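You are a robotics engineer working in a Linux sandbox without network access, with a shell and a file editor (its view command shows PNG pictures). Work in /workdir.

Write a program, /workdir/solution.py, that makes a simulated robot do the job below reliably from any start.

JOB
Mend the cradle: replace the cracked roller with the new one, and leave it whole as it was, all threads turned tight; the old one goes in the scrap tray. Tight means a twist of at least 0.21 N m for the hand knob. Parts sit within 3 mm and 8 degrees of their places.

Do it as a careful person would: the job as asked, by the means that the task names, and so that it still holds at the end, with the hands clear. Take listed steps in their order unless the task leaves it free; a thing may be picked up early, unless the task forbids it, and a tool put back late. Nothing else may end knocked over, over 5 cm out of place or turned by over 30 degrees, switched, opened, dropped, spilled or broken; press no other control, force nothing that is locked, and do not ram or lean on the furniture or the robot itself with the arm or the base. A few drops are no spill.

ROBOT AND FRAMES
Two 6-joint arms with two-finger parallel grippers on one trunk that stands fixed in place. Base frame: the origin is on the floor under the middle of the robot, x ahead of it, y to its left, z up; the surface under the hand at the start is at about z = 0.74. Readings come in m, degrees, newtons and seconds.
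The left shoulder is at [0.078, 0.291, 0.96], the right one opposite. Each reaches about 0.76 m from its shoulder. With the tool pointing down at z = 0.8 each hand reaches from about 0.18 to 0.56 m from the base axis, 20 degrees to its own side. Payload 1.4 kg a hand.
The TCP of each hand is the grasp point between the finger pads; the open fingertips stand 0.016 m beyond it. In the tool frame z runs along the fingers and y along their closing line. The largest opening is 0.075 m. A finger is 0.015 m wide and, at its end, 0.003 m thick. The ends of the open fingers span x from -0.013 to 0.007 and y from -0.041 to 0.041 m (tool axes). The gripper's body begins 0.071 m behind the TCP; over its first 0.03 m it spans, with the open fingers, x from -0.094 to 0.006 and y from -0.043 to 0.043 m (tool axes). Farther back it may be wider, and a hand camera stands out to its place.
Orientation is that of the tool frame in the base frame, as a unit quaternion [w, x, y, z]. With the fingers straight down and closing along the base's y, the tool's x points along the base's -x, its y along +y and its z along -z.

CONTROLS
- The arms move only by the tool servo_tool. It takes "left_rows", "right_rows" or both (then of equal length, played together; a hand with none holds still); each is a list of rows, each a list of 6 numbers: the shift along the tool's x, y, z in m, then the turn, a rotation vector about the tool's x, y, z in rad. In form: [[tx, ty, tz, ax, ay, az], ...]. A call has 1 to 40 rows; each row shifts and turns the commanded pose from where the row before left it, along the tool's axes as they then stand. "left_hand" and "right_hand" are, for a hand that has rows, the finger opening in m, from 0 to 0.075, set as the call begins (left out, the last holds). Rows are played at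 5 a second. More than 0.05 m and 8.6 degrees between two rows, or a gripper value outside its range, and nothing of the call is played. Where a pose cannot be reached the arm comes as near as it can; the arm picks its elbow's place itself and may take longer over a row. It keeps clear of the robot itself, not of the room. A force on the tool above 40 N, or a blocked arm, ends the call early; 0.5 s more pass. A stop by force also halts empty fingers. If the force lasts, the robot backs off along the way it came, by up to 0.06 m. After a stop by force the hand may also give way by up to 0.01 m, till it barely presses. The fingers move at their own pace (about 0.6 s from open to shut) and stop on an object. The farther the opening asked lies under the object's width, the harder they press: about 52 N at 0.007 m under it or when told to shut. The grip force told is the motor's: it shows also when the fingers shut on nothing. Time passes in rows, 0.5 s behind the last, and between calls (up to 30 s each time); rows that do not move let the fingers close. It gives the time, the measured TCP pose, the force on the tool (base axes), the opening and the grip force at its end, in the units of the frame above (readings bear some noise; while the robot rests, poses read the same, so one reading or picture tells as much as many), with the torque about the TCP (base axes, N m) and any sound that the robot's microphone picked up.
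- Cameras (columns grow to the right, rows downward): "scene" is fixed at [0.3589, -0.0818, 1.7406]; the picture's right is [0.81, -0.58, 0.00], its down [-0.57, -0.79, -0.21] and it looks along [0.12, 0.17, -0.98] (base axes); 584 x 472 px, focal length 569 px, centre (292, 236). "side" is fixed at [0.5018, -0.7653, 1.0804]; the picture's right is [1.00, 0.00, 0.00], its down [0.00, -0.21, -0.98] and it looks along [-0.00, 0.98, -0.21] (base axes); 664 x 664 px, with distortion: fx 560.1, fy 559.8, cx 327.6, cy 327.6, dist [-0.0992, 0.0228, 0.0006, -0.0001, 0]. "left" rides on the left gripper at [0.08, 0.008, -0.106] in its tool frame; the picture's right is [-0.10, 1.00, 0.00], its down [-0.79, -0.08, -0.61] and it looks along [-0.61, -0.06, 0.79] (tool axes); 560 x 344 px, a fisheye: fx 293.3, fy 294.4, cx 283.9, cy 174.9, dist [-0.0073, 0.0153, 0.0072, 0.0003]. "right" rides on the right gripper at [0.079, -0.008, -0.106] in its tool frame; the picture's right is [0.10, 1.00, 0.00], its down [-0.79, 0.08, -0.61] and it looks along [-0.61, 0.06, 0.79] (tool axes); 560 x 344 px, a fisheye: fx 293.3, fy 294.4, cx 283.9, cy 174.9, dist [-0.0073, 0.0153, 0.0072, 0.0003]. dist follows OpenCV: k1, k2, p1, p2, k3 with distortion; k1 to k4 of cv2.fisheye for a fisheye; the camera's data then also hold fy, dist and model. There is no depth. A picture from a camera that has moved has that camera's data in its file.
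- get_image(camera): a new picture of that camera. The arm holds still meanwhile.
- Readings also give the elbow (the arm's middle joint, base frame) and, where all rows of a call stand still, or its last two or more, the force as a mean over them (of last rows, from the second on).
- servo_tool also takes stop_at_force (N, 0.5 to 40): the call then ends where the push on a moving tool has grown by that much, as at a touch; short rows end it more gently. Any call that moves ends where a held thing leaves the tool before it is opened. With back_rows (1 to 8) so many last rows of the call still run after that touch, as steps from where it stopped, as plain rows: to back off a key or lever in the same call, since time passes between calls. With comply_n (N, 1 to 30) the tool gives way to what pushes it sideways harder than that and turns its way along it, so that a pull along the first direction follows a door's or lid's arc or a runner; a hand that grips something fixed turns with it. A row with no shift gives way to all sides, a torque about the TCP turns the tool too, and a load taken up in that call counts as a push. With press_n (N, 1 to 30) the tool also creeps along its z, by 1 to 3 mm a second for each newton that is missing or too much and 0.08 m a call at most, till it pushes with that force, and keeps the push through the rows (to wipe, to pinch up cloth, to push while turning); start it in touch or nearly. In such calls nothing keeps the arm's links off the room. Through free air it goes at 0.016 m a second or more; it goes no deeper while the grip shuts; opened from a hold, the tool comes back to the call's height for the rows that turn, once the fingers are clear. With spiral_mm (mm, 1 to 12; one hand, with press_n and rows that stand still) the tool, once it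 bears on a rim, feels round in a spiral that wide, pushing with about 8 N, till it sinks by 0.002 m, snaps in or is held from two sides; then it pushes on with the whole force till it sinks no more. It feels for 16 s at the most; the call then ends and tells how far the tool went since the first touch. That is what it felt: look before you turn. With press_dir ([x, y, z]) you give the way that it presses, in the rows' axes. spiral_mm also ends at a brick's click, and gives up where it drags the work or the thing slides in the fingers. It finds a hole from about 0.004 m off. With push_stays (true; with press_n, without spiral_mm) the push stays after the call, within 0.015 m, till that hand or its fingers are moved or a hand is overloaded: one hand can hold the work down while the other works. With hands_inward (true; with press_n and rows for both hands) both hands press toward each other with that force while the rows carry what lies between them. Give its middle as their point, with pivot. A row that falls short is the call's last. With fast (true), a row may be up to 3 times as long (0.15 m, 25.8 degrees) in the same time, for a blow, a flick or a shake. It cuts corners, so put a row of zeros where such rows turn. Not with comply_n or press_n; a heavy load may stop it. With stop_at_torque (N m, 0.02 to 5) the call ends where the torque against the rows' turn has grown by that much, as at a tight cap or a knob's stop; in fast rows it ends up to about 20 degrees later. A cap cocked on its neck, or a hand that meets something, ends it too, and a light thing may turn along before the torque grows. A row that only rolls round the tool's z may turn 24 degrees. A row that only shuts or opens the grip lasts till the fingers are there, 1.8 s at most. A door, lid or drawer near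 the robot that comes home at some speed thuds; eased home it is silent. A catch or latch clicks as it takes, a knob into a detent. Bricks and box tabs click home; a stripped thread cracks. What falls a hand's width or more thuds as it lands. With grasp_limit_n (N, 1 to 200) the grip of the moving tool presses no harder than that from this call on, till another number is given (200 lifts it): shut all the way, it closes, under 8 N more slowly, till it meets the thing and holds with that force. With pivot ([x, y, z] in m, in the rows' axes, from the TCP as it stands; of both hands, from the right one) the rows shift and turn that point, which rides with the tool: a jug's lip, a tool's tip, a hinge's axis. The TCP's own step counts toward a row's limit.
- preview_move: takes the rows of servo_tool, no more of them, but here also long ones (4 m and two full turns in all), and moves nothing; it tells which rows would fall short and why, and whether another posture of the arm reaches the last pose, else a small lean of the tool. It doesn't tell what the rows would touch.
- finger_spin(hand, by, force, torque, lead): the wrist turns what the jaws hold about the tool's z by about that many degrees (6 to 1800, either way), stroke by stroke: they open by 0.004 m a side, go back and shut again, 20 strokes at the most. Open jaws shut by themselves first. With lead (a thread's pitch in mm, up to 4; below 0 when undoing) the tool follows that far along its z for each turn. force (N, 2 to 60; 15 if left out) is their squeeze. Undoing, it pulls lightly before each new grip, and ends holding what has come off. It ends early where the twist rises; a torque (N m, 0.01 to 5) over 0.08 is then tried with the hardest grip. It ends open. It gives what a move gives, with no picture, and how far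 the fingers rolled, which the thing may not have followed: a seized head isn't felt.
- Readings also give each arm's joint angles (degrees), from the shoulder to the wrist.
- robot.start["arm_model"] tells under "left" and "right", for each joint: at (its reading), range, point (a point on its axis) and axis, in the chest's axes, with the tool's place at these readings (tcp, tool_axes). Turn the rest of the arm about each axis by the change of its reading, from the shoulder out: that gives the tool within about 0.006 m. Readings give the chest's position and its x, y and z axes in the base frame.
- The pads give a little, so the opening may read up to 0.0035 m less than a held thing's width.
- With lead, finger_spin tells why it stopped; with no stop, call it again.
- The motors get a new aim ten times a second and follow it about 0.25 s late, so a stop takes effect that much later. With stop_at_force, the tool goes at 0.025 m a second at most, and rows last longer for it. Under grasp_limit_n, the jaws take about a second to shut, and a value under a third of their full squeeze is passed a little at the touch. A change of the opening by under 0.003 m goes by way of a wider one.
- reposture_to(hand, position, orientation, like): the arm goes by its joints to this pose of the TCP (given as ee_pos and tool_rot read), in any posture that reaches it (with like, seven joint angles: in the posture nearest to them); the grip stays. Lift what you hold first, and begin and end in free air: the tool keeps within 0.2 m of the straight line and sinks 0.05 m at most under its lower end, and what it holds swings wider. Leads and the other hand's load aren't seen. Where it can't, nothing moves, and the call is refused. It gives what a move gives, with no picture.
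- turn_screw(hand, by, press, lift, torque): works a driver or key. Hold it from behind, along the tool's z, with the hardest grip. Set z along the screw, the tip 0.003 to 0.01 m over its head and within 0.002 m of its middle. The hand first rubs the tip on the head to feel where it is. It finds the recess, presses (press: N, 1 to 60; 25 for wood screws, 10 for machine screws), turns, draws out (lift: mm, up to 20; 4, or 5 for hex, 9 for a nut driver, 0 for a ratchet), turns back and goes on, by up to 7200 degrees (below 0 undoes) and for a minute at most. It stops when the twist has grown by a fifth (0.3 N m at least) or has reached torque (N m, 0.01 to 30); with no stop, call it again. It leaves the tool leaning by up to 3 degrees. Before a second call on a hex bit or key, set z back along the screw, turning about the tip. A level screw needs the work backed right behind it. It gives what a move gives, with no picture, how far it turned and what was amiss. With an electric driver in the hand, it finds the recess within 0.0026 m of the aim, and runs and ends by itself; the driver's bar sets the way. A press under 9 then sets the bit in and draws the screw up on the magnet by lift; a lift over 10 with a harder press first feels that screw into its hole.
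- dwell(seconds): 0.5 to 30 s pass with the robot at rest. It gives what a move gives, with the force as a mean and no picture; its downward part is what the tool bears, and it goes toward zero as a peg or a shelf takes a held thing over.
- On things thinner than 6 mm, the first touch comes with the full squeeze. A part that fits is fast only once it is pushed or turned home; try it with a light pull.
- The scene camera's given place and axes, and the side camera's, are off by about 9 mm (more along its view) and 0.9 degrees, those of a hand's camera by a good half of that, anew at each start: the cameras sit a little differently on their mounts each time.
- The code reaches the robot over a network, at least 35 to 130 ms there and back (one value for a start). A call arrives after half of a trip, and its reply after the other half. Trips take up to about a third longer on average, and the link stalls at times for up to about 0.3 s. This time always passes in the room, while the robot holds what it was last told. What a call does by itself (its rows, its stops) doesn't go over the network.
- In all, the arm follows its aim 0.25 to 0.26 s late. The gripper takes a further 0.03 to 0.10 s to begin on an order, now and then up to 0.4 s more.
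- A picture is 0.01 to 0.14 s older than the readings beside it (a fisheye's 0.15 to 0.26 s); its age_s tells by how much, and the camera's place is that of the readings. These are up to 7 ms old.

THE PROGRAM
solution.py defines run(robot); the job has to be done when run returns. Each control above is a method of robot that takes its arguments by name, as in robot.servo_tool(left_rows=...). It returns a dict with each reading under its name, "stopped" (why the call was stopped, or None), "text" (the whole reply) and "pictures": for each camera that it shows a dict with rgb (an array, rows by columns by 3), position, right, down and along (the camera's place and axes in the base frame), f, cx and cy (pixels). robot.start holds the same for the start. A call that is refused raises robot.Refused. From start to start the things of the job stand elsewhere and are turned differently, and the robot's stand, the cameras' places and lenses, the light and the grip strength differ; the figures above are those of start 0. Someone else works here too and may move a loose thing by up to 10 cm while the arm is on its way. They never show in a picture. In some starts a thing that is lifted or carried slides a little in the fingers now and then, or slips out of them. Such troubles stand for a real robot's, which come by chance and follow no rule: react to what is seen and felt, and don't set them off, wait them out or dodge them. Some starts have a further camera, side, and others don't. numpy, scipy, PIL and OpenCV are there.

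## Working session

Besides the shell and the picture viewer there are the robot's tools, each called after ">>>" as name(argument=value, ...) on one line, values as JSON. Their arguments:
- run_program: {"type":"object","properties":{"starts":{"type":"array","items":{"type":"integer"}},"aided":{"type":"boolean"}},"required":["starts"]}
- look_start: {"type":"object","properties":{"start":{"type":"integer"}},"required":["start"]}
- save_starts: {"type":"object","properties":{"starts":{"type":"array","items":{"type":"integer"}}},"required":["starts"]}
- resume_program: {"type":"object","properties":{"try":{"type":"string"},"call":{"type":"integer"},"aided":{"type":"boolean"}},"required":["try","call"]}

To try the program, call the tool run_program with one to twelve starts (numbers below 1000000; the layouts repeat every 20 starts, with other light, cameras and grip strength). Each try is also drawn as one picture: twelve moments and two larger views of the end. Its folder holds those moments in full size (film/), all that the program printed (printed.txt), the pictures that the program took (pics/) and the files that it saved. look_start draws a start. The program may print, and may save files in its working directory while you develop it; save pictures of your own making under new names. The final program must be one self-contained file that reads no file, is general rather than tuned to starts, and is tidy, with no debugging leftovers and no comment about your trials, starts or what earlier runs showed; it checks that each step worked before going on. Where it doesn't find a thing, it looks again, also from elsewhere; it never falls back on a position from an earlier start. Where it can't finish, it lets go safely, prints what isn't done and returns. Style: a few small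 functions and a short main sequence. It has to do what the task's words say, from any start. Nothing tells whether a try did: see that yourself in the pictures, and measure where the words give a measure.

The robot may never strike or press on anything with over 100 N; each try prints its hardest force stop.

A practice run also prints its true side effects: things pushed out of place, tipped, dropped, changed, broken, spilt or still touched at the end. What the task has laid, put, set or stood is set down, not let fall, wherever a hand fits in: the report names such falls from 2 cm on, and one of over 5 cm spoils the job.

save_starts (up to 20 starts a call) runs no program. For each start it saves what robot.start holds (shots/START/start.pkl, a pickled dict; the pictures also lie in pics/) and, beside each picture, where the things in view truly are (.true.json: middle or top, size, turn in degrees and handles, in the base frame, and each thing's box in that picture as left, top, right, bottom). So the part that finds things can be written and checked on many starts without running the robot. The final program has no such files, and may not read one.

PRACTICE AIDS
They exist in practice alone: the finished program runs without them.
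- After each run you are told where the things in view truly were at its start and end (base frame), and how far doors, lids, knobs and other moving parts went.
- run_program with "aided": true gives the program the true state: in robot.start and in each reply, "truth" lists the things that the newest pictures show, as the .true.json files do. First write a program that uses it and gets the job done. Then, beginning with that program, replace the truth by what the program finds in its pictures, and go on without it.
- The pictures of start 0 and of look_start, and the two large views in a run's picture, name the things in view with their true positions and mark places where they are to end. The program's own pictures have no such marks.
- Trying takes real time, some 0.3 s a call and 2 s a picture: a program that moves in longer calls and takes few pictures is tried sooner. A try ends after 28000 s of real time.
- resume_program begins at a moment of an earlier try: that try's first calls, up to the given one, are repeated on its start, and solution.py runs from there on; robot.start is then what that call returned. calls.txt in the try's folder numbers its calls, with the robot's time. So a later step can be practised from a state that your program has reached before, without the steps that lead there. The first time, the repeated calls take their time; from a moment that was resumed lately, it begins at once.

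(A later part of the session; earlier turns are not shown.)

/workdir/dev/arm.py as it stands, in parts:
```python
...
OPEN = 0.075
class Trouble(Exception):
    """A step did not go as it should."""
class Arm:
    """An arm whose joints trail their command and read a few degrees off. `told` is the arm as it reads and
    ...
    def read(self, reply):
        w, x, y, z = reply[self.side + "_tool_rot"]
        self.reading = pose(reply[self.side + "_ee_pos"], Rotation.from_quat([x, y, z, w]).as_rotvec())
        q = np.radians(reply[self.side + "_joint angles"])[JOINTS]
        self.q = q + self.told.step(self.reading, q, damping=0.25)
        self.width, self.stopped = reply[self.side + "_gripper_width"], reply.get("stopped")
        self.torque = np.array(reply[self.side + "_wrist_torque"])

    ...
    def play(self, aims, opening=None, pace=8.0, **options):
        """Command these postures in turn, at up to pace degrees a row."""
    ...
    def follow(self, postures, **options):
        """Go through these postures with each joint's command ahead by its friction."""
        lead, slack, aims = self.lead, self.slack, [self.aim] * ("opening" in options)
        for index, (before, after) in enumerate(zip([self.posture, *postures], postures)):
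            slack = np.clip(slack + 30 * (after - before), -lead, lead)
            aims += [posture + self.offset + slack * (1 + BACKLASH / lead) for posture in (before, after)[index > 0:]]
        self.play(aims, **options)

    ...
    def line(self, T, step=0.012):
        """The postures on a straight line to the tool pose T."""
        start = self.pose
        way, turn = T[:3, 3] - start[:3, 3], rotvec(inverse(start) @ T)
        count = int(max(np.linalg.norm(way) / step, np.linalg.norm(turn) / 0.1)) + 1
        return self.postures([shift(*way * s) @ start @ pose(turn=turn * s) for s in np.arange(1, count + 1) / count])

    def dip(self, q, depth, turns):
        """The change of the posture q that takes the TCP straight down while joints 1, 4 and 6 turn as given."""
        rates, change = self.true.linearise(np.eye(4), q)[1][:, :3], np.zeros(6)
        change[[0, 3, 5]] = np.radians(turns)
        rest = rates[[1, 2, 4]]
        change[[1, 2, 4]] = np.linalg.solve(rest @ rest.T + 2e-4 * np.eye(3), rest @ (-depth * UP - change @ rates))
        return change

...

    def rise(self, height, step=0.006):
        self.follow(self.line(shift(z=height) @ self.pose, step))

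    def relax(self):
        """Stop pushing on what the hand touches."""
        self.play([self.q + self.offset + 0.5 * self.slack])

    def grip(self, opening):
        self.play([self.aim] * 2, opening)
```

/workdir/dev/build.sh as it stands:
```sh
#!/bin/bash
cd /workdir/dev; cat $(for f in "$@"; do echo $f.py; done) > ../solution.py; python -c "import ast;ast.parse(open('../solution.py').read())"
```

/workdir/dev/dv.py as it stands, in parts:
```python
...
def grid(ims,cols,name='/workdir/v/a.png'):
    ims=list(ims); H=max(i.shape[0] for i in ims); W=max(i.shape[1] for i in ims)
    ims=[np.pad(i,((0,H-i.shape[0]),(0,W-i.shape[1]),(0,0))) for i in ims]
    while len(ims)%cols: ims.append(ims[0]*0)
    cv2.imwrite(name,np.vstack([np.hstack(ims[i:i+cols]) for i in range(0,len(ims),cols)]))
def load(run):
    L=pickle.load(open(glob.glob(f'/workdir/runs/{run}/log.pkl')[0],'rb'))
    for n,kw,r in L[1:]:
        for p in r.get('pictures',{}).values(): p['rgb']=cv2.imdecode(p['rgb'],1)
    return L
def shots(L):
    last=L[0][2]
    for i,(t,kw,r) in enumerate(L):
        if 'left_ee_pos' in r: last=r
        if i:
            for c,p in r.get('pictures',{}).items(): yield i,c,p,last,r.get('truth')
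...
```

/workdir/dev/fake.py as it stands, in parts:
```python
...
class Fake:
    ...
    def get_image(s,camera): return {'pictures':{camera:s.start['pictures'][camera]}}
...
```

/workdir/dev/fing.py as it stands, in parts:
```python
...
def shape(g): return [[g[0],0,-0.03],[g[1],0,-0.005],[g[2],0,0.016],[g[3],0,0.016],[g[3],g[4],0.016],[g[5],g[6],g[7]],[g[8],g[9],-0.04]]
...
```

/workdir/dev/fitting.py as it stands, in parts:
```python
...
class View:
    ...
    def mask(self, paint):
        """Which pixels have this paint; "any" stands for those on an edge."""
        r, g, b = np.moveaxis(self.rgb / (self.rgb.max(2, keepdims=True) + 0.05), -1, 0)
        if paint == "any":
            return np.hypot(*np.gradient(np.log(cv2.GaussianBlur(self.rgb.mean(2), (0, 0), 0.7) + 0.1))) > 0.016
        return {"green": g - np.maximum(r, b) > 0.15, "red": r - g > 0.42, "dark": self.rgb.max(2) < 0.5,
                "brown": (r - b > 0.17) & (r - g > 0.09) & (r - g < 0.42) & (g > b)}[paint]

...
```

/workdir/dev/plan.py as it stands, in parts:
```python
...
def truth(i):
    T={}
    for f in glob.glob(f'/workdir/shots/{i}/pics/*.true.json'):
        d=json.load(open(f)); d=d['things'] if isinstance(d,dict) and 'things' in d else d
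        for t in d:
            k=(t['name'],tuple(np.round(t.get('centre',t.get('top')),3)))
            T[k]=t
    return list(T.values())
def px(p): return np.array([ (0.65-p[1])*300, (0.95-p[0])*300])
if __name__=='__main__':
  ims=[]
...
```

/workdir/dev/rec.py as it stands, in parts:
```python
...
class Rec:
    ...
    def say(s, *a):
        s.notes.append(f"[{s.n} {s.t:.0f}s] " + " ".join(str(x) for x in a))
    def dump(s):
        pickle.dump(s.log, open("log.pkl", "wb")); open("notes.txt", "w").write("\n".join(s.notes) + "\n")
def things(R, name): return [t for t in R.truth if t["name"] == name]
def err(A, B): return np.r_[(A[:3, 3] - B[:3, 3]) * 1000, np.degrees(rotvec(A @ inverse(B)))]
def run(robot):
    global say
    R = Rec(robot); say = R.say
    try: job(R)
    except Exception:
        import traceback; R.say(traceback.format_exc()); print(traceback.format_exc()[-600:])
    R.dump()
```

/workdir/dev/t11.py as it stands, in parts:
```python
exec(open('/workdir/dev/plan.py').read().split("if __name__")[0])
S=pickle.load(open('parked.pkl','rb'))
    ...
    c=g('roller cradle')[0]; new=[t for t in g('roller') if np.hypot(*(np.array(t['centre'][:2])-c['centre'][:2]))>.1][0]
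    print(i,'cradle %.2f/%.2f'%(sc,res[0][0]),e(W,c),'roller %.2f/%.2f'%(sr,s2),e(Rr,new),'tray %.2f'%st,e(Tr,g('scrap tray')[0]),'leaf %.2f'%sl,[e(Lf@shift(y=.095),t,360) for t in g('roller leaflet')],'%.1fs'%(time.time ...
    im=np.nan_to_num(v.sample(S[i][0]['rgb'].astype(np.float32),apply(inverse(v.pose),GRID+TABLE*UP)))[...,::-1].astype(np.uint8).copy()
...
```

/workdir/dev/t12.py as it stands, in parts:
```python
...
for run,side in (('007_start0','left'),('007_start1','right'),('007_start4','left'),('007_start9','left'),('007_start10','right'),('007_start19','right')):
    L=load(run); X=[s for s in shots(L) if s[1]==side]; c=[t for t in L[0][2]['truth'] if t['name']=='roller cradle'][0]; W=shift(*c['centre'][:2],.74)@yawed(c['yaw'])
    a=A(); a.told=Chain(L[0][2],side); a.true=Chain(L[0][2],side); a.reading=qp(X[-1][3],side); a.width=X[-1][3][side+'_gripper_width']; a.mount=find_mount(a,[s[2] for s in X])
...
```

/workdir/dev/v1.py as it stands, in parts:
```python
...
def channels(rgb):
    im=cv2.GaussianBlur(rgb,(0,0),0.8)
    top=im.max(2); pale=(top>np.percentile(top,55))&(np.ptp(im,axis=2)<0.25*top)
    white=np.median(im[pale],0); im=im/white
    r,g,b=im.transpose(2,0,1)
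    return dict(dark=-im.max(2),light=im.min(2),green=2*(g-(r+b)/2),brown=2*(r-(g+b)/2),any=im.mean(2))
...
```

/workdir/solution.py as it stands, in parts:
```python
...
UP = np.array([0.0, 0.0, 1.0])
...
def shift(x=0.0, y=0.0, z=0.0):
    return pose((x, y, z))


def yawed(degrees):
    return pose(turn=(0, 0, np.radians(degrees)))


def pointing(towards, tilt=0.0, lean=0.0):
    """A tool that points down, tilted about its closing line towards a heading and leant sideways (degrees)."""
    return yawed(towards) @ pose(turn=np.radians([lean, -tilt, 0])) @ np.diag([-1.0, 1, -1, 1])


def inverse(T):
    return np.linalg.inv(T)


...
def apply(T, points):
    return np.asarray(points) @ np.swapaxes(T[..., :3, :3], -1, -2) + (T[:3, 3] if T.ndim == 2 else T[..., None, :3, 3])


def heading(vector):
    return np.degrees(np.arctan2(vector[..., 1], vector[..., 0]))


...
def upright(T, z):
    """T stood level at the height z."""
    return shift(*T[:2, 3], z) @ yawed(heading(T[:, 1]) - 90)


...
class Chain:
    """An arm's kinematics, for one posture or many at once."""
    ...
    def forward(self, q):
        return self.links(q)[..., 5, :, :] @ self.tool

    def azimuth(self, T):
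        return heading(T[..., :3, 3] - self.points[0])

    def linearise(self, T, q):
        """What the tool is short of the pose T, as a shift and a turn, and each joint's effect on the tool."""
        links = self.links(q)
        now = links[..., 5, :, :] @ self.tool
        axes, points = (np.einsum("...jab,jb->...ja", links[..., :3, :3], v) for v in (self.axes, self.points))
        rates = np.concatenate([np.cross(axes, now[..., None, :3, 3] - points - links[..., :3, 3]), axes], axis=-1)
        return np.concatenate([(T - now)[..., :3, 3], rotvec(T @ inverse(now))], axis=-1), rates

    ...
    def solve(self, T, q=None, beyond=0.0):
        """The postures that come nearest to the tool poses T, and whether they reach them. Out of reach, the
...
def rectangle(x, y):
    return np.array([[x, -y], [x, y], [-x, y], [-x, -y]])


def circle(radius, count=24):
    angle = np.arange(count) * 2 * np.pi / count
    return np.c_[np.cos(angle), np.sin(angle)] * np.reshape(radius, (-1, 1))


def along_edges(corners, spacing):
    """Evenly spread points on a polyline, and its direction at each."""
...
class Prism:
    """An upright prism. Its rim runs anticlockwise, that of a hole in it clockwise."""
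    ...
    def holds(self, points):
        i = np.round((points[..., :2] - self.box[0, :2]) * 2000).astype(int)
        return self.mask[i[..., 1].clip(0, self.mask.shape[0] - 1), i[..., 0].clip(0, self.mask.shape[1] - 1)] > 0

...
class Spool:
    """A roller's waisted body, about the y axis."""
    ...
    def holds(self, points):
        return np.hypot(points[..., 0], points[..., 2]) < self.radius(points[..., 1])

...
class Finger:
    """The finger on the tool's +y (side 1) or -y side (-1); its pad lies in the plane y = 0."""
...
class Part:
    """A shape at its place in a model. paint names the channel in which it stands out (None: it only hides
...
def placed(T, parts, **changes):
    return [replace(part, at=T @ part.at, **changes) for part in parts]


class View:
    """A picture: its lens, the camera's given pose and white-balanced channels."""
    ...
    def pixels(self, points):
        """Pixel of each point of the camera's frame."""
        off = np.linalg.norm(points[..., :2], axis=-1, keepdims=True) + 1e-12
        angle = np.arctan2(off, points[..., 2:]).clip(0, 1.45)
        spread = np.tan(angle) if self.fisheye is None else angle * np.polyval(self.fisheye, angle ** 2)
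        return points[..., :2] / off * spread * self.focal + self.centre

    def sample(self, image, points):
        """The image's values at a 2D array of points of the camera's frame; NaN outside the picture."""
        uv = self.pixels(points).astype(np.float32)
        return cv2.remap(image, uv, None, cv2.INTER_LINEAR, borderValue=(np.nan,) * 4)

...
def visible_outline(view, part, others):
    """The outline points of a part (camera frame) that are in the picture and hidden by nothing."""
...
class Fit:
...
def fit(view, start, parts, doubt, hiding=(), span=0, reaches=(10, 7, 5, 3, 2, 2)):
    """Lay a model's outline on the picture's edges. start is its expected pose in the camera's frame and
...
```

View /workdir/v/a.png

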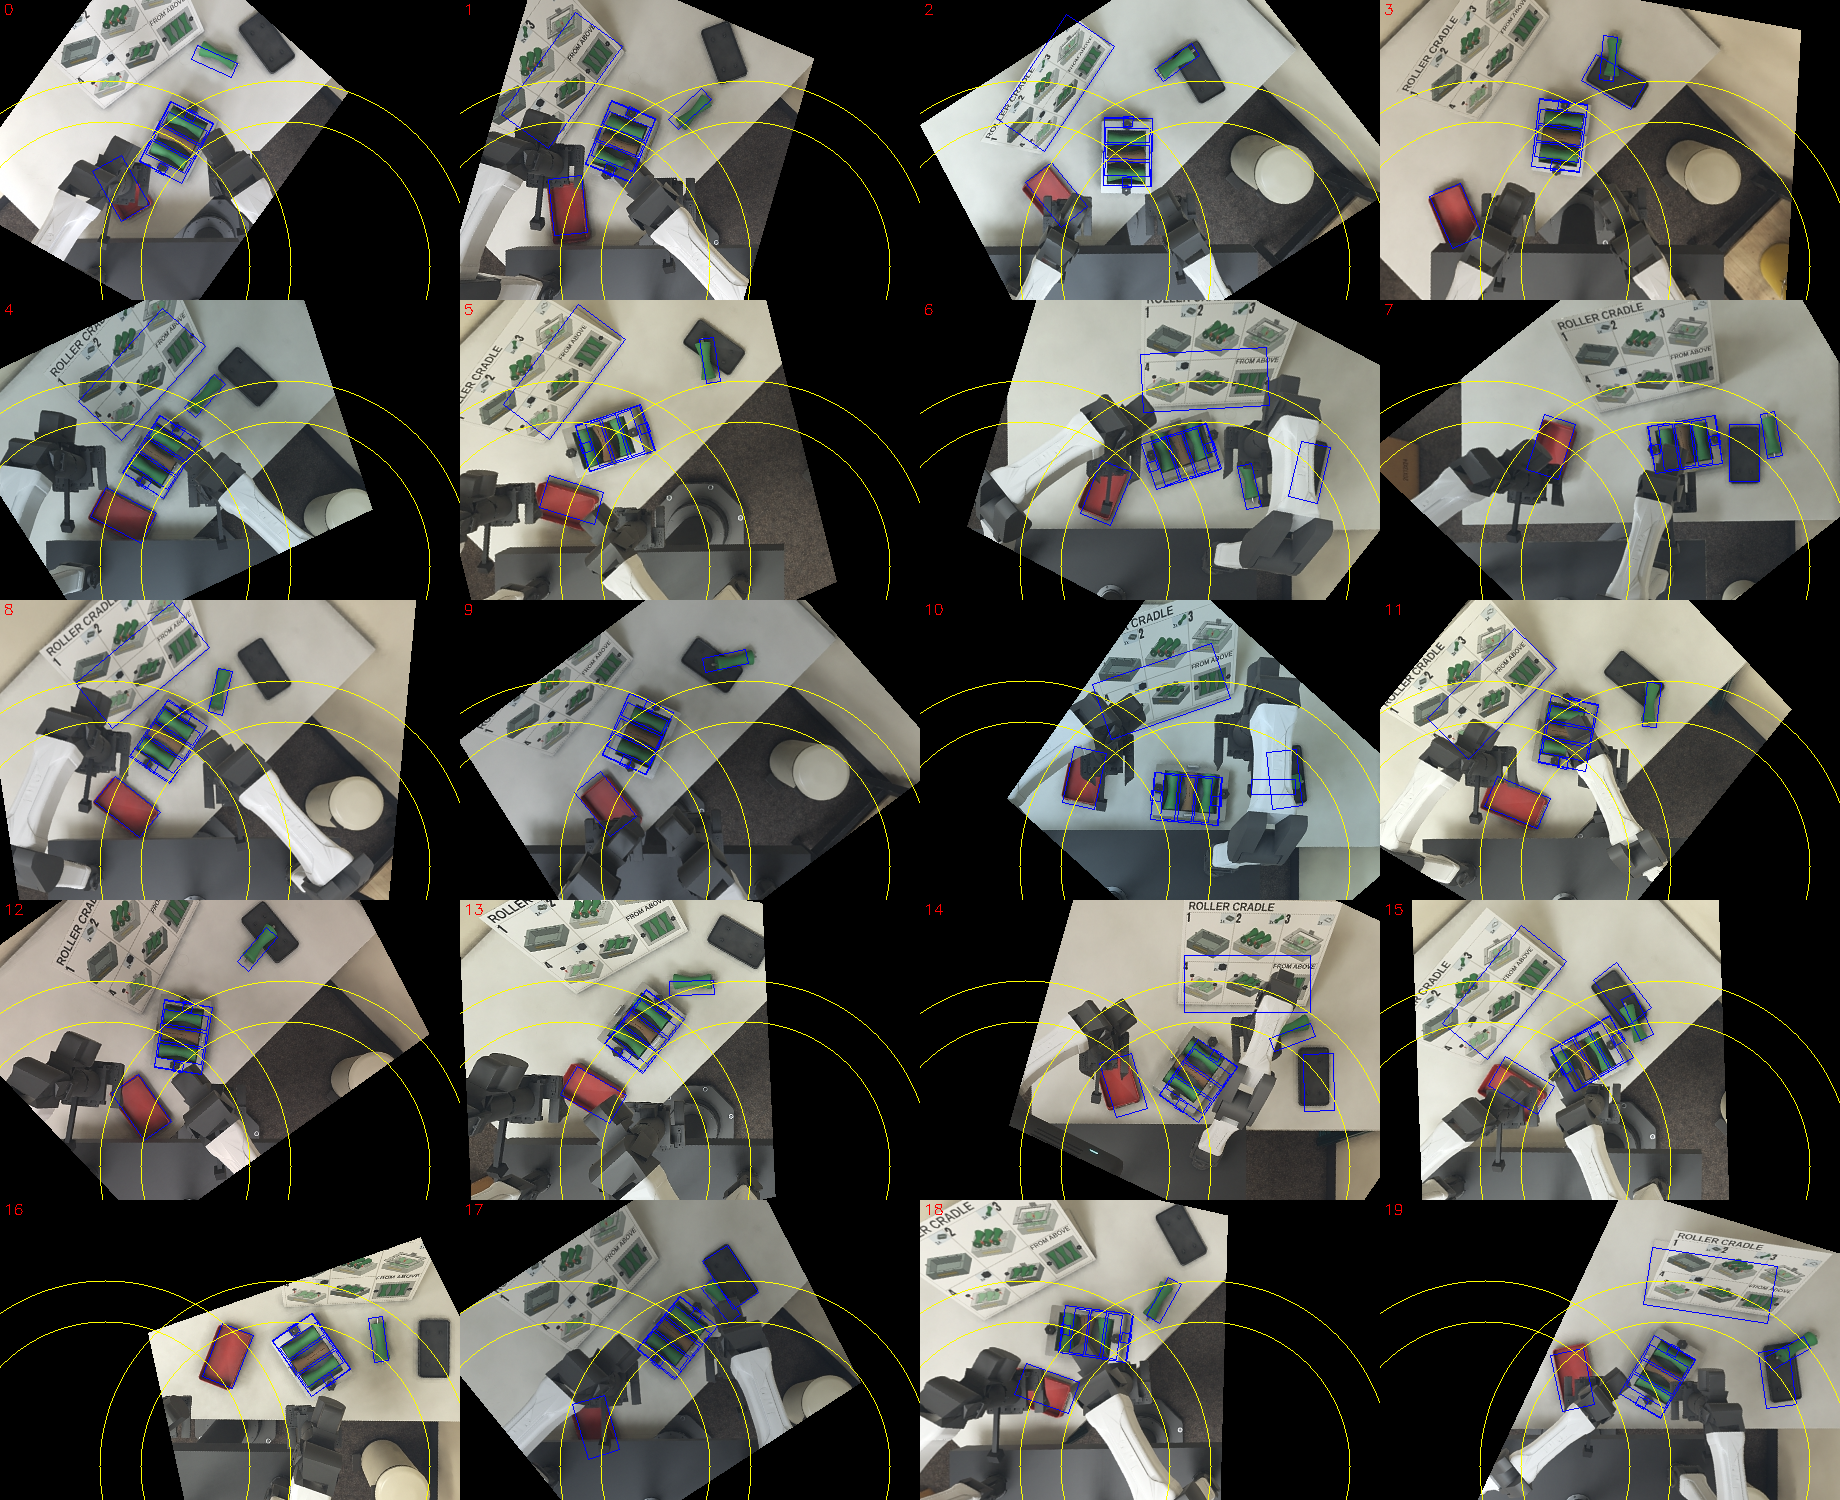

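```bash
cd /workdir/dev; cat > t13.py <<'E'
exec(open('/workdir/dev/plan.py').read().split("if __name__")[0])
L=load('011_start6'); X=[s for s in shots(L)]
print([(s[0],s[1][0]) for s in X])
ims=[cv2.putText(s[2]['rgb'][...,::-1].copy(),str(s[0]),(5,15),0,.6,(0,0,255),2) for s in X if s[0] in (169,175,179,183,188,192,195,198,201,204,207,210) ]
ims=[cv2.putText(s[2]['rgb'][...,::-1].copy(),str(s[0]),(5,15),0,.6,(0,0,255),2) for s in X if s[0]>=169][::1]
print(len(ims)); grid([ims[i] for i in (0,2,4,6,7,8,9,10,12)],3)
for i in range(20):
    TT=truth(i); c=[t for t in TT if t['name']=='roller cradle'][0]; new=[t for t in TT if t['name']=='roller' and np.hypot(*(np.array(t['centre'][:2])-c['centre'][:2]))>.1][0]
    print(i,new['centre'][2],new['tilt'],end=' | ')
print([t for t in truth(3) if t['name']=='spares tray'],[t for t in truth(4) if 'leaf' in t['name']])
E
python t13.py
```

```text
[(3, 's'), (6, 'r'), (9, 'r'), (12, 'r'), (15, 'r'), (18, 'r'), (21, 'r'), (24, 'r'), (27, 'r'), (67, 'r'), (73, 'r'), (77, 'r'), (80, 'r'), (83, 'r'), (130, 'r'), (136, 'r'), (144, 'r'), (147, 'r'), (150, 'r'), (153, 'r'), (156, 'r'), (159, 'r'), (165, 'r'), (169, 'r'), (171, 'r'), (173, 'r'), (175, 'r'), (177, 'r'), (179, 'r'), (181, 'r'), (188, 'r'), (192, 'r'), (195, 'r'), (198, 'r'), (201, 'r'), (204, 'r'), (207, 'r'), (210, 'r')]
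15
0 0.764 0 | 1 0.764 0 | 2 0.767 11 | 3 0.767 9 | 4 0.764 0 | 5 0.767 5 | 6 0.764 0 | 7 0.764 0 | 8 0.764 0 | 9 0.767 14 | 10 0.768 0 | 11 0.767 3 | 12 0.767 3 | 13 0.764 0 | 14 0.764 0 | 15 0.767 1 | 16 0.764 0 | 17 0.764 1 | 18 0.764 0 | 19 0.767 7 | [{'name': 'spares tray', 'centre': [0.677, -0.129, 0.746], 'size': [0.1, 0.19, 0.012], 'yaw': -30.0, 'tilt': 0, 'foot_top_z': [0.74, 0.752], 'box': [118, 235, 143, 268]}] [{'name': 'roller leaflet', 'centre': [0.702, 0.176, 0.873], 'size': [0.42, 0.193, 0.265], 'yaw': -42.0, 'tilt': 0, 'foot_top_z': [0.74, 1.005], 'box': [200, 167, 362, 394]}]
```

View /workdir/v/a.png

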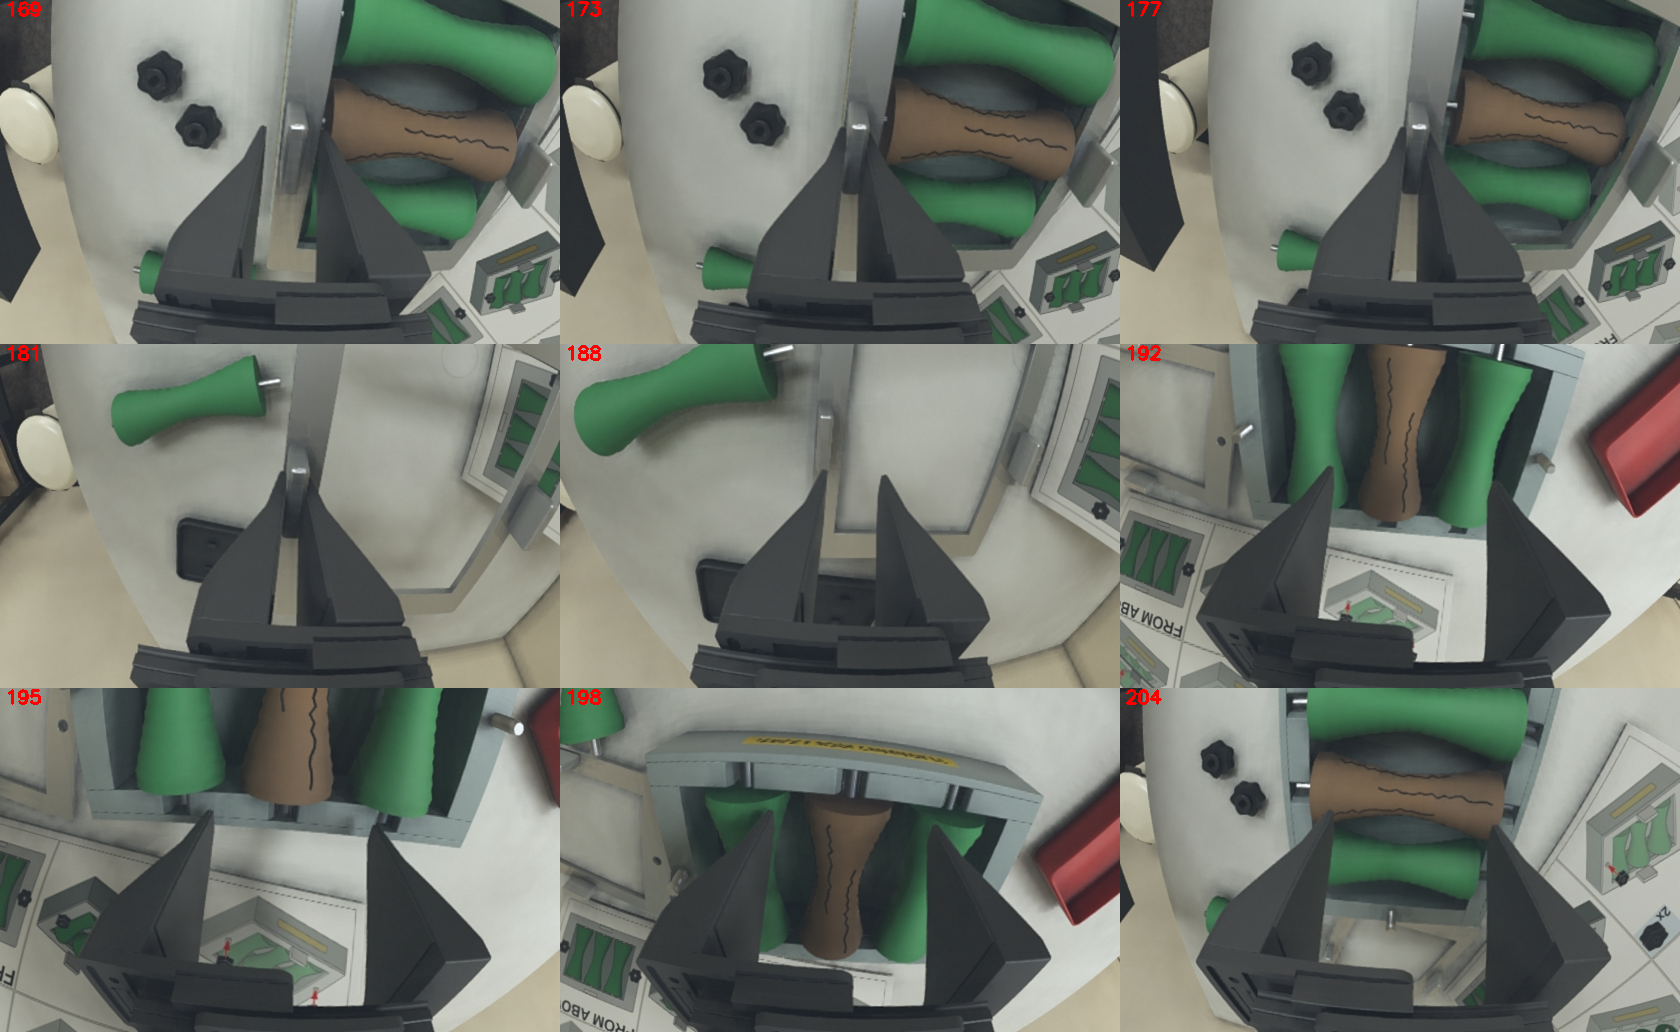

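```bash
cd /workdir/dev; python - <<'E'
import re
s=open('arm.py').read()
a=s.index('    def dip(self'); b=s.index('    def rise(self')
s=s[:a]+'''    def dip(self, q, depth, turns=(0, 0, 0)):
        """The change of the posture q that takes the TCP straight down while joints 1, 3 and 6 turn as given."""
        rates, change = self.true.linearise(np.eye(4), q)[1][:, :3], np.zeros(6)
        change[[0, 2, 5]] = np.radians(turns)
        rest = rates[[1, 3, 4]]
        change[[1, 3, 4]] = np.linalg.solve(rest @ rest.T + 2e-4 * np.eye(3), rest @ (-depth * UP - change @ rates))
        return change

    def land(self, T, within=0.002, lever=0.02, tries=4, **options):
        """Come down to the tool pose T in free air, till points a lever away from the TCP are near enough. The
        joints always come in the same way, so what friction then leaves over is the same each time, and is learnt."""
        via = self.line(shift(z=0.006) @ T)
        goal = self.postures([T], via[-1])[0]
        run_up = self.dip(goal, 0.006, (0.4, 0.4, 1.0))
        for _ in range(tries):
            self.follow([*via[:-1], *(goal - run_up * rest for rest in (1, 1, 0.5, 0.15, 0, 0))], **options)
            self.offset = np.clip(self.offset + 0.6 * self.true.step(T, self.posture, damping=0.02), -0.03, 0.03)
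            miss = self.true.linearise(T, self.posture)[0] * [1, 1, 0.5, lever / 2, lever / 2, lever]
            say("      land", err(self.pose, T), "q3 %.0f" % np.degrees(self.q[2]))  #D
            if np.linalg.norm(miss) < within:
                return
            via, options = [], {}

    def settle(self, depth):
        """Go on down, by depth at most, till something bears the hand."""
        for _ in range(int(np.ceil(depth / 0.006))):
            before, step = self.pose[2, 3], self.dip(self.q, 0.003)
            self.play([self.aim + step, self.aim + 2 * step])
            say("      sink %.1f" % ((before - self.pose[2, 3]) * 1000))  #D
            if before - self.pose[2, 3] < 0.002:
                return

'''+s[b:]
open('arm.py','w').write(s)
E
cat > things.py <<'E'

# ------------------------------------------------------------------ the things

TABLE = 0.74
AXLE, RIM, DECK, STUD = 0.0425, 0.052, 0.058, 0.071    # heights in the cradle: rollers, body, frame, studs
SLOTS, STUDS, TABS = (-0.056, 0.0, 0.056), (-0.102, 0.102), (-0.074, 0.074)
PITCH = 0.00125
SPOOL, FINGERS = Spool(), (Finger(1), Finger(-1))
PALM = Prism([rectangle(0.06, 0.045) - [0.05, 0]], -0.09, -0.056)
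LOBES = Prism([circle(0.0145 + 0.0013 * np.cos(np.arange(36) * np.pi / 3), 36)], 0.0055, 0.016)
HUB = Prism([circle(0.0075, 12)], 0, 0.0055)
PLATE = Prism([rectangle(0.114, 0.08), rectangle(0.0858, 0.0613)[::-1]], 0, 0.006)
WINDOW = Prism([rectangle(0.0858, 0.0613)[::-1]], 0, 0.006, top_only=True)
TAB = Prism([rectangle(0.018, 0.004)], 0.006, 0.03)
WALLS = Prism([rectangle(0.112, 0.0798), rectangle(0.092, 0.0605)[::-1]], 0, RIM, top_only=True)
PIN = Prism([circle(0.004, 8)], RIM, STUD)
TRAY = Prism([rectangle(0.055, 0.095)], 0.012, 0.035)
PRINT = Prism([rectangle(0.21, 0.04) + [0, 0.04]], -0.001, 0.001)
CARD = Prism([rectangle(0.24, 0.15) + [0, 0.15]], -0.15, 0)
TRUNK = Prism([rectangle(0.165, 0.425)], 0.82, 0.9)


@dataclass(eq=False)
class Thing:
    """A thing, and its pose `at` in the frame of its holder: the cradle, an arm or (None) the room."""
    name: str
    parts: list
    height: float               # of its origin, when it lies on the table
    doubt: tuple                # how far from its expected pose a hand's camera may find it
    grasps: np.ndarray = None   # tool poses in its frame, and how awkward each is
    awkward: object = 0.0
    opening: float = OPEN       # of the fingers round it, and on it
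    width: tuple = None
    turns: np.ndarray = None    # the turns that leave it the same
    at: np.ndarray = None
    holder: object = None

    @property
    def pose(self):
        return self.at if self.holder is None else self.holder.pose @ self.at

    def pass_to(self, holder):
        self.at, self.holder = self.pose if holder is None else inverse(holder.pose) @ self.pose, holder


def fingers(width, paint=None):
    return [Part(finger, shift(y=finger.side * width / 2), paint, solid=not paint) for finger in FINGERS]


def pinch(height, towards, tilt):
    """The tool pose whose pads meet at this height over the origin."""
    return shift(z=height) @ pointing(towards, tilt) @ shift(0.001, 0, -0.008)


def knob_grasps(headings, tilts):
    return np.array([pinch(0.0135, towards, tilt) for tilt in tilts for towards in headings])


def rolled(degrees):
    return pose(turn=(0, np.radians(degrees), 0))


def roller(name, paint):
    ways = np.array(list(product((0, -0.018, 0.018, -0.034, 0.034), (0, -15, 15, -30, 30, -42, 42, -54, 54),
                                 (-90, 90), (0, 15, 25, 35, 45))))
    grasps = [shift(y=y) @ rolled(roll) @ pinch(0.003 if abs(roll) > 30 else -0.002, towards, tilt)
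              for y, roll, towards, tilt in ways]
    turns = [yawed(end) @ rolled(roll) for end in (0, 180) for roll in range(-90, 91, 6)]
    return Thing(name, [Part(SPOOL, np.eye(4), paint, (0.0003, 0.001, 0, 0, 0, 0.2))], SPOOL.end,
                 (0.012, 0.012, 0.006, 6, 0, 6), np.array(grasps), (ways[:, 0] / 0.02) ** 2 + (ways[:, 1] / 40) ** 2,
                 0.043, (0.022, 0.04), np.array(turns))


def keeper_frame():
    grasps = [shift(y=y) @ pinch(0.0225, towards, tilt) for y in TABS for towards in (0, 180) for tilt in range(0, 41, 8)]
    parts = [Part(PLATE, np.eye(4), "any")] + [Part(TAB, shift(y=y)) for y in TABS]
    return Thing("keeper frame", parts, 0, (0.006, 0.006, 0.002, 0.5, 0.5, 3), np.array(grasps), 0, 0.022,
                 (0.004, 0.011), np.eye(4)[None])


def hand_knob():
    parts = [Part(LOBES, np.eye(4), "dark", (0, 0, 0, 0, 0, 20)), Part(HUB, np.eye(4), "dark")]
    return Thing("hand knob", parts, 0, (0.01, 0.01, 0.001, 0, 0, 0), knob_grasps(range(0, 360, 15), range(0, 46, 5)),
                 0, 0.05, (0.024, 0.034), np.array([yawed(angle) for angle in range(0, 360, 10)]))


def hand_hull(width):
    """Points on the edges of the hand, its camera and the wrist, in the tool's frame."""
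    lines = [[(0.01, 0, -0.11), (0.098, 0, -0.118), (0.098, 0, -0.095), (0.07, 0, -0.095)]]
    for side in (1, -1):
        inner, outer = side * width / 2, side * max(width / 2 + 0.032, 0.055)
        lines += [[(-0.065, inner, -0.056), (-0.007, inner, 0.016), (0.006, inner + side * 0.003, 0.016),
                   (0.008, inner + side * 0.006, -0.014), (0.01, inner + side * 0.032, -0.056), (0.01, outer, -0.1),
                   (0.035, side * 0.035, -0.12), (0.035, side * 0.035, -0.25)],
                  [(0.01, outer, -0.056), (-0.094, outer, -0.056), (-0.094, 0, -0.056), (-0.094, outer, -0.1),
                   (-0.06, side * 0.04, -0.25)],
                  [(0.098, side * 0.02, -0.095), (0.07, side * 0.02, -0.095)]]
    return np.vstack([p for line in lines for p in (line, along_edges(np.array(line), 0.025)[0])])


def corners(parts):
    """Points along the underside of these parts."""
    rims = [(part, np.array(list(product(*part.shape.box.T)))[[0, 2, 6, 4, 0]]) for part in parts]
    return np.vstack([apply(part.at, points) for part, rim in rims for points in (rim, along_edges(rim, 0.03)[0])])
E
cat > top.py <<'E'

# ------------------------------------------------------------------ the table from above

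CELL, CORNER = 0.004, np.array([0.0, -1.0])
GRID = np.dstack([*(np.mgrid[:260, :450] * CELL + CORNER[:, None, None]), np.zeros((260, 450))])


def cells(points):
    index = np.round((points[..., :2] - CORNER) / CELL).astype(int).clip(0, np.array(GRID.shape[:2]) - 1)
    return index[..., 0], index[..., 1]


def from_above(view, camera, paint, z):
    """A picture's mask laid on the grid at the height z: 1 or 0, and NaN outside the picture."""
    return view.sample(view.mask(paint).astype(np.float32), apply(inverse(camera), GRID + z * UP))


def grown(mask, radius):
    return ndimage.distance_transform_edt(~mask) * CELL <= radius if mask.any() else mask


def under(parts, points=GRID):
    """Which of the points lie under the boxes of upright parts."""
    local = [(apply(inverse(part.at), points)[..., :2], part.shape.box[:, :2]) for part in parts]
    return np.any([((xy >= box[0]) & (xy <= box[1])).all(-1) for xy, box in local], axis=0)


def template(parts, paint, patch):
    """The cells that parts fill with this paint, counted against those around them. "any" is their edge."""
    inside = np.any([under([part], patch) & part.shape.holds(apply(inverse(part.at), patch) * [1, 1, 0])
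                     for part in parts if part.paint == paint], axis=0)
    if paint == "any":
        inside = grown(inside, CELL) & grown(~inside, CELL)
    around = grown(inside, 0.012) & ~inside
    return inside / inside.sum() - around / around.sum()


def search(maps, parts, headings, allowed):
    """Where, among the allowed cells, parts best match the maps of their paints: a score (1 at best) and the pose."""
    reach = int(np.hypot(*corners(parts)[:, :2].T).max() / CELL) + 5
    patch = np.dstack([*np.mgrid[-reach:reach + 1, -reach:reach + 1] * CELL, np.zeros((2 * reach + 1,) * 2)])
    best = -1, np.eye(4)
    for angle in headings:
        score = allowed * np.mean([cv2.filter2D(image, -1, template(placed(yawed(angle), parts), paint, patch))
                                   for paint, image in maps.items()], axis=0)
        index = np.unravel_index(np.argmax(score), score.shape)
        if score[index] > best[0]:
            best = score[index], shift(*GRID[index] + TABLE * UP) @ yawed(angle)
    return best


def spot(view, camera, parts, headings, allowed):
    """Search a picture for a model that stands on the table, by its colours if it has any."""
    marks = [part for part in parts if part.paint in ("green", "brown", "red")] or [part for part in parts if part.paint]
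    z = TABLE + marks[0].at[2, 3] + marks[0].shape.box[:, 2].mean()
    maps = {part.paint: np.nan_to_num(from_above(view, camera, part.paint, z)) * allowed for part in marks}
    return search(maps, marks, headings, allowed)


def find_leaflet(view, cradle, known):
    """The leaning leaflet as an obstacle: its lower edge is where the print round its green pictures begins."""
    green = ndimage.binary_opening((from_above(view, view.pose, "green", TABLE) > 0.5) & ~known)
    if not green.any():
        return []
    edges, near = from_above(view, view.pose, "any", TABLE), grown(green, 0.17)
    printed = np.where(np.isnan(edges), 0.5, ~grown(~grown((edges > 0.5) & near & ~known, 0.025), 0.025))
    facing = heading(GRID[green].mean(0) - cradle[:3, 3]) - 90
    foot = search({"print": printed.astype(np.float32)}, [Part(PRINT, np.eye(4), "print")],
                  facing + np.arange(-60, 61, 3), near)[1]
    return [Part(CARD, foot @ pose(turn=(np.radians(65), 0, 0)))]


def bare_table(view, cradle):
    """The cells of the plain surface that the cradle stands on."""
    ring = grown(cradle, 0.07) & ~grown(cradle, 0.02)
    shade = view.sample(view.channels["light"], apply(inverse(view.pose), GRID + TABLE * UP))
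    plain = (from_above(view, view.pose, "any", TABLE) < 0.5) & (shade > 0.55 * np.nanpercentile(shade[ring], 70))
    labels = ndimage.label(~grown(~plain, 0.008))[0]
    touching = np.bincount(labels[ring], minlength=labels.max() + 1) > 30
    return grown(touching[labels] & (labels > 0), 0.008)
E
cat > eye.py <<'E'

# ------------------------------------------------------------------ seeing with a hand's camera

def picture(robot, camera):
    return robot.get_image(camera=camera)["pictures"][camera]


def hand_parts(arm):
    """What the hand hides of its own picture, in the camera's frame."""
    return placed(arm.mount, fingers(arm.width) + [Part(PALM, np.eye(4))])


def find_mount(arm, pictures):
    """The tool's pose in its camera's frame, from the fingers: they alone stay dark in all the pictures."""
    view = View({**pictures[-1], "rgb": np.max([p["rgb"] for p in pictures], axis=0)})
    doubt = (0.005, 0.005, 0.005, 0.35, 0.35, 0.35)
    return fit(view, inverse(view.pose) @ arm.reading, fingers(arm.width, "dark"), doubt, span=18).pose


def fit_joints(arm, sightings):
    """Set the joints' offsets and the arm's base so that each posture gives the tool pose that was seen in it;
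    returns the worst miss that is left."""
    postures, tools = (np.array(x) for x in zip(*sightings))
    scale = np.r_[[0.05] * 6, 0.02, 0.02, 0.005]

    def misses(x):
        arm.true.rest, arm.true.base = arm.told.rest + (x * scale)[:6], shift(*(x * scale)[6:])
        return arm.true.linearise(tools, postures)[0] / np.repeat([0.0007, 0.004], 3)

    best = optimize.least_squares(lambda x: np.r_[misses(x).ravel(), x], np.zeros(9), loss="soft_l1", f_scale=2)
    return abs(misses(best.x)).max()

E
cat > bench.py <<'E'

# ------------------------------------------------------------------ the bench: what lies where

class Bench:
    """The arms and the things. Poses are in the frame of the scene camera, to which the arms are calibrated."""

    def __init__(self, robot):
        self.robot = robot
        self.arms, self.hands = [Arm(robot, side) for side in ("left", "right")], []
        self.cradle = Thing("cradle", [Part(WALLS, np.eye(4), "any")] + [Part(PIN, shift(x)) for x in STUDS], 0,
                            (0.004, 0.004, 0.002, 0.5, 0.5, 1.5))
        self.tray = Thing("scrap tray", [Part(TRAY, np.eye(4), "red")], 0, (0.015, 0.015, 0.002, 0.5, 0.5, 6))
        self.old, self.new = roller("cracked roller", "brown"), roller("new roller", "green")
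        self.sound = [roller("roller", "green") for _ in SLOTS[1:]]
        self.frame, self.knobs = keeper_frame(), [hand_knob() for _ in STUDS]
        self.things = [self.cradle, self.tray, self.old, self.new, *self.sound, self.frame, *self.knobs]
        self.fixtures, self.bare, self.kept = [], None, np.zeros(GRID.shape[:2], bool)
        self.assemble(1)

    def assemble(self, slot):
        """Set each part's seat in the cradle, with the cracked roller in this slot."""
        rollers = self.sound[:slot] + [self.old] + self.sound[slot:]
        self.seats = {self.frame: shift(z=RIM), **{knob: shift(x, 0, DECK) for knob, x in zip(self.knobs, STUDS)},
                      **{thing: shift(x, 0, AXLE) for thing, x in zip(rollers, SLOTS)}}
        for thing, seat in self.seats.items():
            thing.at, thing.holder = seat, self.cradle
        self.seats[self.new] = self.seats[self.old]

    def seat(self, thing):
        return self.cradle.pose @ self.seats[thing]

    def held(self, holder):
        return [thing for thing in self.things if thing.holder is holder]

    def model(self, thing):
        """A thing's parts with those of all that it holds. Of the shut cradle's own edges only the window's are clear."""
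        parts = thing.parts + [part for other in self.held(thing) for part in placed(other.at, other.parts)]
        if self.frame.holder is not thing:
            return parts
        return [replace(part, paint=None) if part.paint == "any" else part for part in parts] + [
            Part(WINDOW, self.frame.at, "light", (0.0005, 0.0005, 0, 0, 0, 0.3), solid=False)]

    def solids(self, but=()):
        """The parts of all that no hand holds, where they are."""
        return [part for thing in self.things if thing.holder not in self.arms and thing.at is not None
                and thing not in but for part in placed(thing.pose, thing.parts)]

    def clearance(self, points):
        """How far each set of points is from the nearest obstacle."""
        gap = np.full(points.shape[:-2], np.inf)
        for part in self.solids() + self.fixtures:
            local = apply(inverse(part.at), points)
            gap = np.minimum(gap, np.maximum(part.shape.box[0] - local, local - part.shape.box[1]).max(-1).min(-1))
        return gap

    def find(self, view, thing, allowed):
        """Find a thing in the scene camera's picture, near where it was last."""
        headings = np.arange(0, 180, 6)
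        if thing.at is not None:
            allowed = allowed & (np.hypot(*(GRID - thing.at[:3, 3]).transpose(2, 0, 1)[:2]) < 0.3)
            headings = heading(thing.at[:, 0]) + np.arange(-90, 90, 180 if thing in self.knobs else 6)
        model = placed(shift(z=thing.height), self.model(thing))
        score, place = spot(view, view.pose, model, headings, allowed)
        found = fit(view, inverse(view.pose) @ place, model, (0.005, 0.005, 0, 0, 0, 4), reaches=(4, 3, 2, 2))
        say("   find", thing.name, "%.2f %.2f" % (score, found.share()), versus(self, thing, view.pose @ found.pose @ shift(z=thing.height)))  #D
        if score < 0.25:
            raise Trouble(f"the {thing.name} is nowhere to be seen")
        thing.at = view.pose @ found.pose @ shift(z=thing.height)
        return score

    def survey(self):
        """Find all loose things from above, with the arms out of the way."""
        for arm in self.arms:
            park(self, arm)
        view, unknown = View(picture(self.robot, "scene")), np.ones(GRID.shape[:2], bool)
        if not self.hands:
            self.assemble(max(range(3), key=lambda slot: self.assemble(slot) or spot(
                view, view.pose, self.model(self.cradle), range(0, 180, 6), unknown)[0]))
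        for thing in self.held(None):
            self.find(view, thing, unknown | (thing is self.old))
            unknown &= ~grown(under(placed(thing.at, thing.parts)), 0.006 * (thing is not self.frame))
        self.fixtures = [Part(TRUNK, np.eye(4))] + find_leaflet(view, self.cradle.at, grown(~unknown, 0.025))
        self.bare = bare_table(view, under(placed(self.cradle.at, self.cradle.parts)))

    def sight(self, view, start, parts, doubt, hiding, span):
        """The best fit of a model; a lone knob's lobes are tried in three positions."""
        phases = (0, 20, 40) if parts[0].shape is LOBES else (0,)
        return max((fit(view, start, [replace(part, at=part.at @ yawed(phase)) for part in parts], doubt, hiding, span)
                    for phase in phases), key=Fit.share)

    def look(self, arm, thing=None, span=15):
        """Correct, by the arm's camera, the pose of what its hand holds and that of a thing in view."""
        view, hiding = View(picture(self.robot, arm.side)), hand_parts(arm)
        for load in self.held(arm):
            found = self.sight(view, arm.mount, placed(load.at, load.parts), (0.003, 0.0007, 0.003, 1, 3, 1), hiding, 0)
            say("   hand", load.name, "%.2f" % found.share(), sum(found.seen), err(inverse(arm.mount) @ found.pose, np.eye(4)))  #D
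            shot(view, found, hiding)  #D
            if not load.width[0] < arm.width < load.width[1]:
                raise Trouble(f"the {load.name} has left the fingers")
            load.at = inverse(arm.mount) @ found.pose @ load.at
            hiding += placed(arm.mount @ load.at, load.parts)
        if thing:
            thing, camera = thing.holder or thing, arm.pose @ inverse(arm.mount)
            start = thing.at if thing.height else upright(thing.at, thing.at[2, 3])
            hiding += placed(inverse(camera), self.solids(but=[thing, *self.held(thing)]))
            found = self.sight(view, inverse(camera) @ start, self.model(thing), thing.doubt, hiding, span)
            say("   look", thing.name, "%.2f" % found.share(), sum(found.seen), err(camera @ found.pose, thing.at))  #D
            shot(view, found, hiding, True)  #D
            if found.share() < 0.4:
                raise Trouble(f"the {thing.name} is not where it was")
            thing.at = camera @ found.pose

E
cat > plans.py <<'E'

# ------------------------------------------------------------------ planning

def strain(bench, arm, tools, opening):
    """How awkward each tool pose is; infinite where it is out of reach or the hand would hit something."""
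    cost = np.full(tools.shape[:-2], np.inf)
    tilt = np.degrees(np.arccos(np.clip(-tools[..., 2, 2], -1, 1)))
    near = (tilt < 66) & (np.linalg.norm(tools[..., :3, 3] - 0.17 * tools[..., :3, 2] - arm.true.points[0], axis=-1) < 0.62)
    if near.any():
        q, ok = arm.true.solve(tools[near])
        near[near], q = ok, np.degrees(q[ok])
        hull = hand_hull(opening)
        points = apply(tools[near], hull)
        gap = np.minimum(bench.clearance(points[:, np.linalg.norm(hull, axis=1) > 0.045]),
                         points[..., 2].min(-1) - TABLE + 0.012)
        margin = np.minimum(q - np.degrees(arm.true.limits[0]), np.degrees(arm.true.limits[1]) - q).min(-1)
        cost[near] = (tilt[near] / 30 + (np.maximum(0, 58 - q[:, 2]) / 16) ** 2 + (np.maximum(0, 12 - margin) / 6) ** 2
                      + (np.maximum(0, 0.02 - gap) / 0.01) ** 2 + np.where(gap < 0.003, np.inf, 0))
    return cost


def pick_costs(bench, thing, place, hands):
    """The strain of each of a thing's grasps at a place, for each of the hands."""
    return np.array([strain(bench, arm, place @ thing.grasps, thing.opening) + thing.awkward for arm in hands])


def put_costs(bench, thing, goals, hands):
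    """The least strain with which each of a thing's grasps, in each of the hands, brings it to one of the goals."""
    upright_grasps = thing.grasps[:, None] if len(thing.turns) == 1 else thing.turns[None, ::3] @ thing.grasps[:, None]
    tools = goals[:, None, None] @ upright_grasps
    return np.array([strain(bench, arm, tools, thing.opening).min((0, 2)) for arm in hands])


def free_places(bench, thing):
    """Poses in which a thing would lie on the bare table with room around it, nearest to the cradle first."""
    blocked = ~bench.bare | bench.kept & (thing is not bench.frame) | grown(under(bench.solids(but=[thing])), 0.01)
    room = ndimage.distance_transform_edt(~blocked) * CELL
    centres = GRID[::5, ::5][room[::5, ::5] > 0.02] + (TABLE + thing.height) * UP
    centres = centres[np.argsort(np.linalg.norm(centres - bench.cradle.at[:3, 3], axis=1))[:500]]
    headings = {LOBES: [0], SPOOL: range(0, 180, 30), PLATE: range(0, 360, 15)}[thing.parts[0].shape]
    places = np.array([shift(*centre) for centre in centres]).reshape(-1, 1, 4, 4) @ [yawed(h) for h in headings]
    gaps = room[cells(apply(places, corners(thing.parts)))].min(-1)
    places, gaps = places[gaps > 0.004], gaps[gaps > 0.004]
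    costs = (np.maximum(0, 0.035 - gaps) / 0.018) ** 2 + np.linalg.norm(places[:, :3, 3] - thing.pose[:3, 3], axis=1) / 0.2
    return places, costs


def best_of(costs, what):
    if not np.isfinite(costs).any():
        raise Trouble(f"no hand can {what}")
    say("   plan", what, "%.1f" % costs.min())  #D
    return np.unravel_index(np.argmin(costs), costs.shape)


def plan_aside(bench, thing, count=4):
    """The hand and grasp that best take a thing to a free place, and that place."""
    picks = pick_costs(bench, thing, thing.pose, bench.hands)
    ways = np.transpose(np.unravel_index(np.argsort(picks, axis=None)[:count], picks.shape))
    places, costs = free_places(bench, thing)
    way, place = best_of(np.array([picks[hand, grasp] + costs + strain(
        bench, bench.hands[hand], places @ thing.grasps[grasp], thing.opening) for hand, grasp in ways]),
        f"put the {thing.name} aside")
    return bench.hands[ways[way, 0]], thing.grasps[ways[way, 1]], places[place]


@dataclass
class Strokes:
    """How a hand turns a knob: tilted so, between two headings."""
    arm: Arm
    tilt: float
    low: float
    high: float


def plan_strokes(bench, knob):
    axis, headings, tilts = shift(*bench.seat(knob)[:3, 3]), np.arange(-180, 181, 5), range(0, 46, 5)
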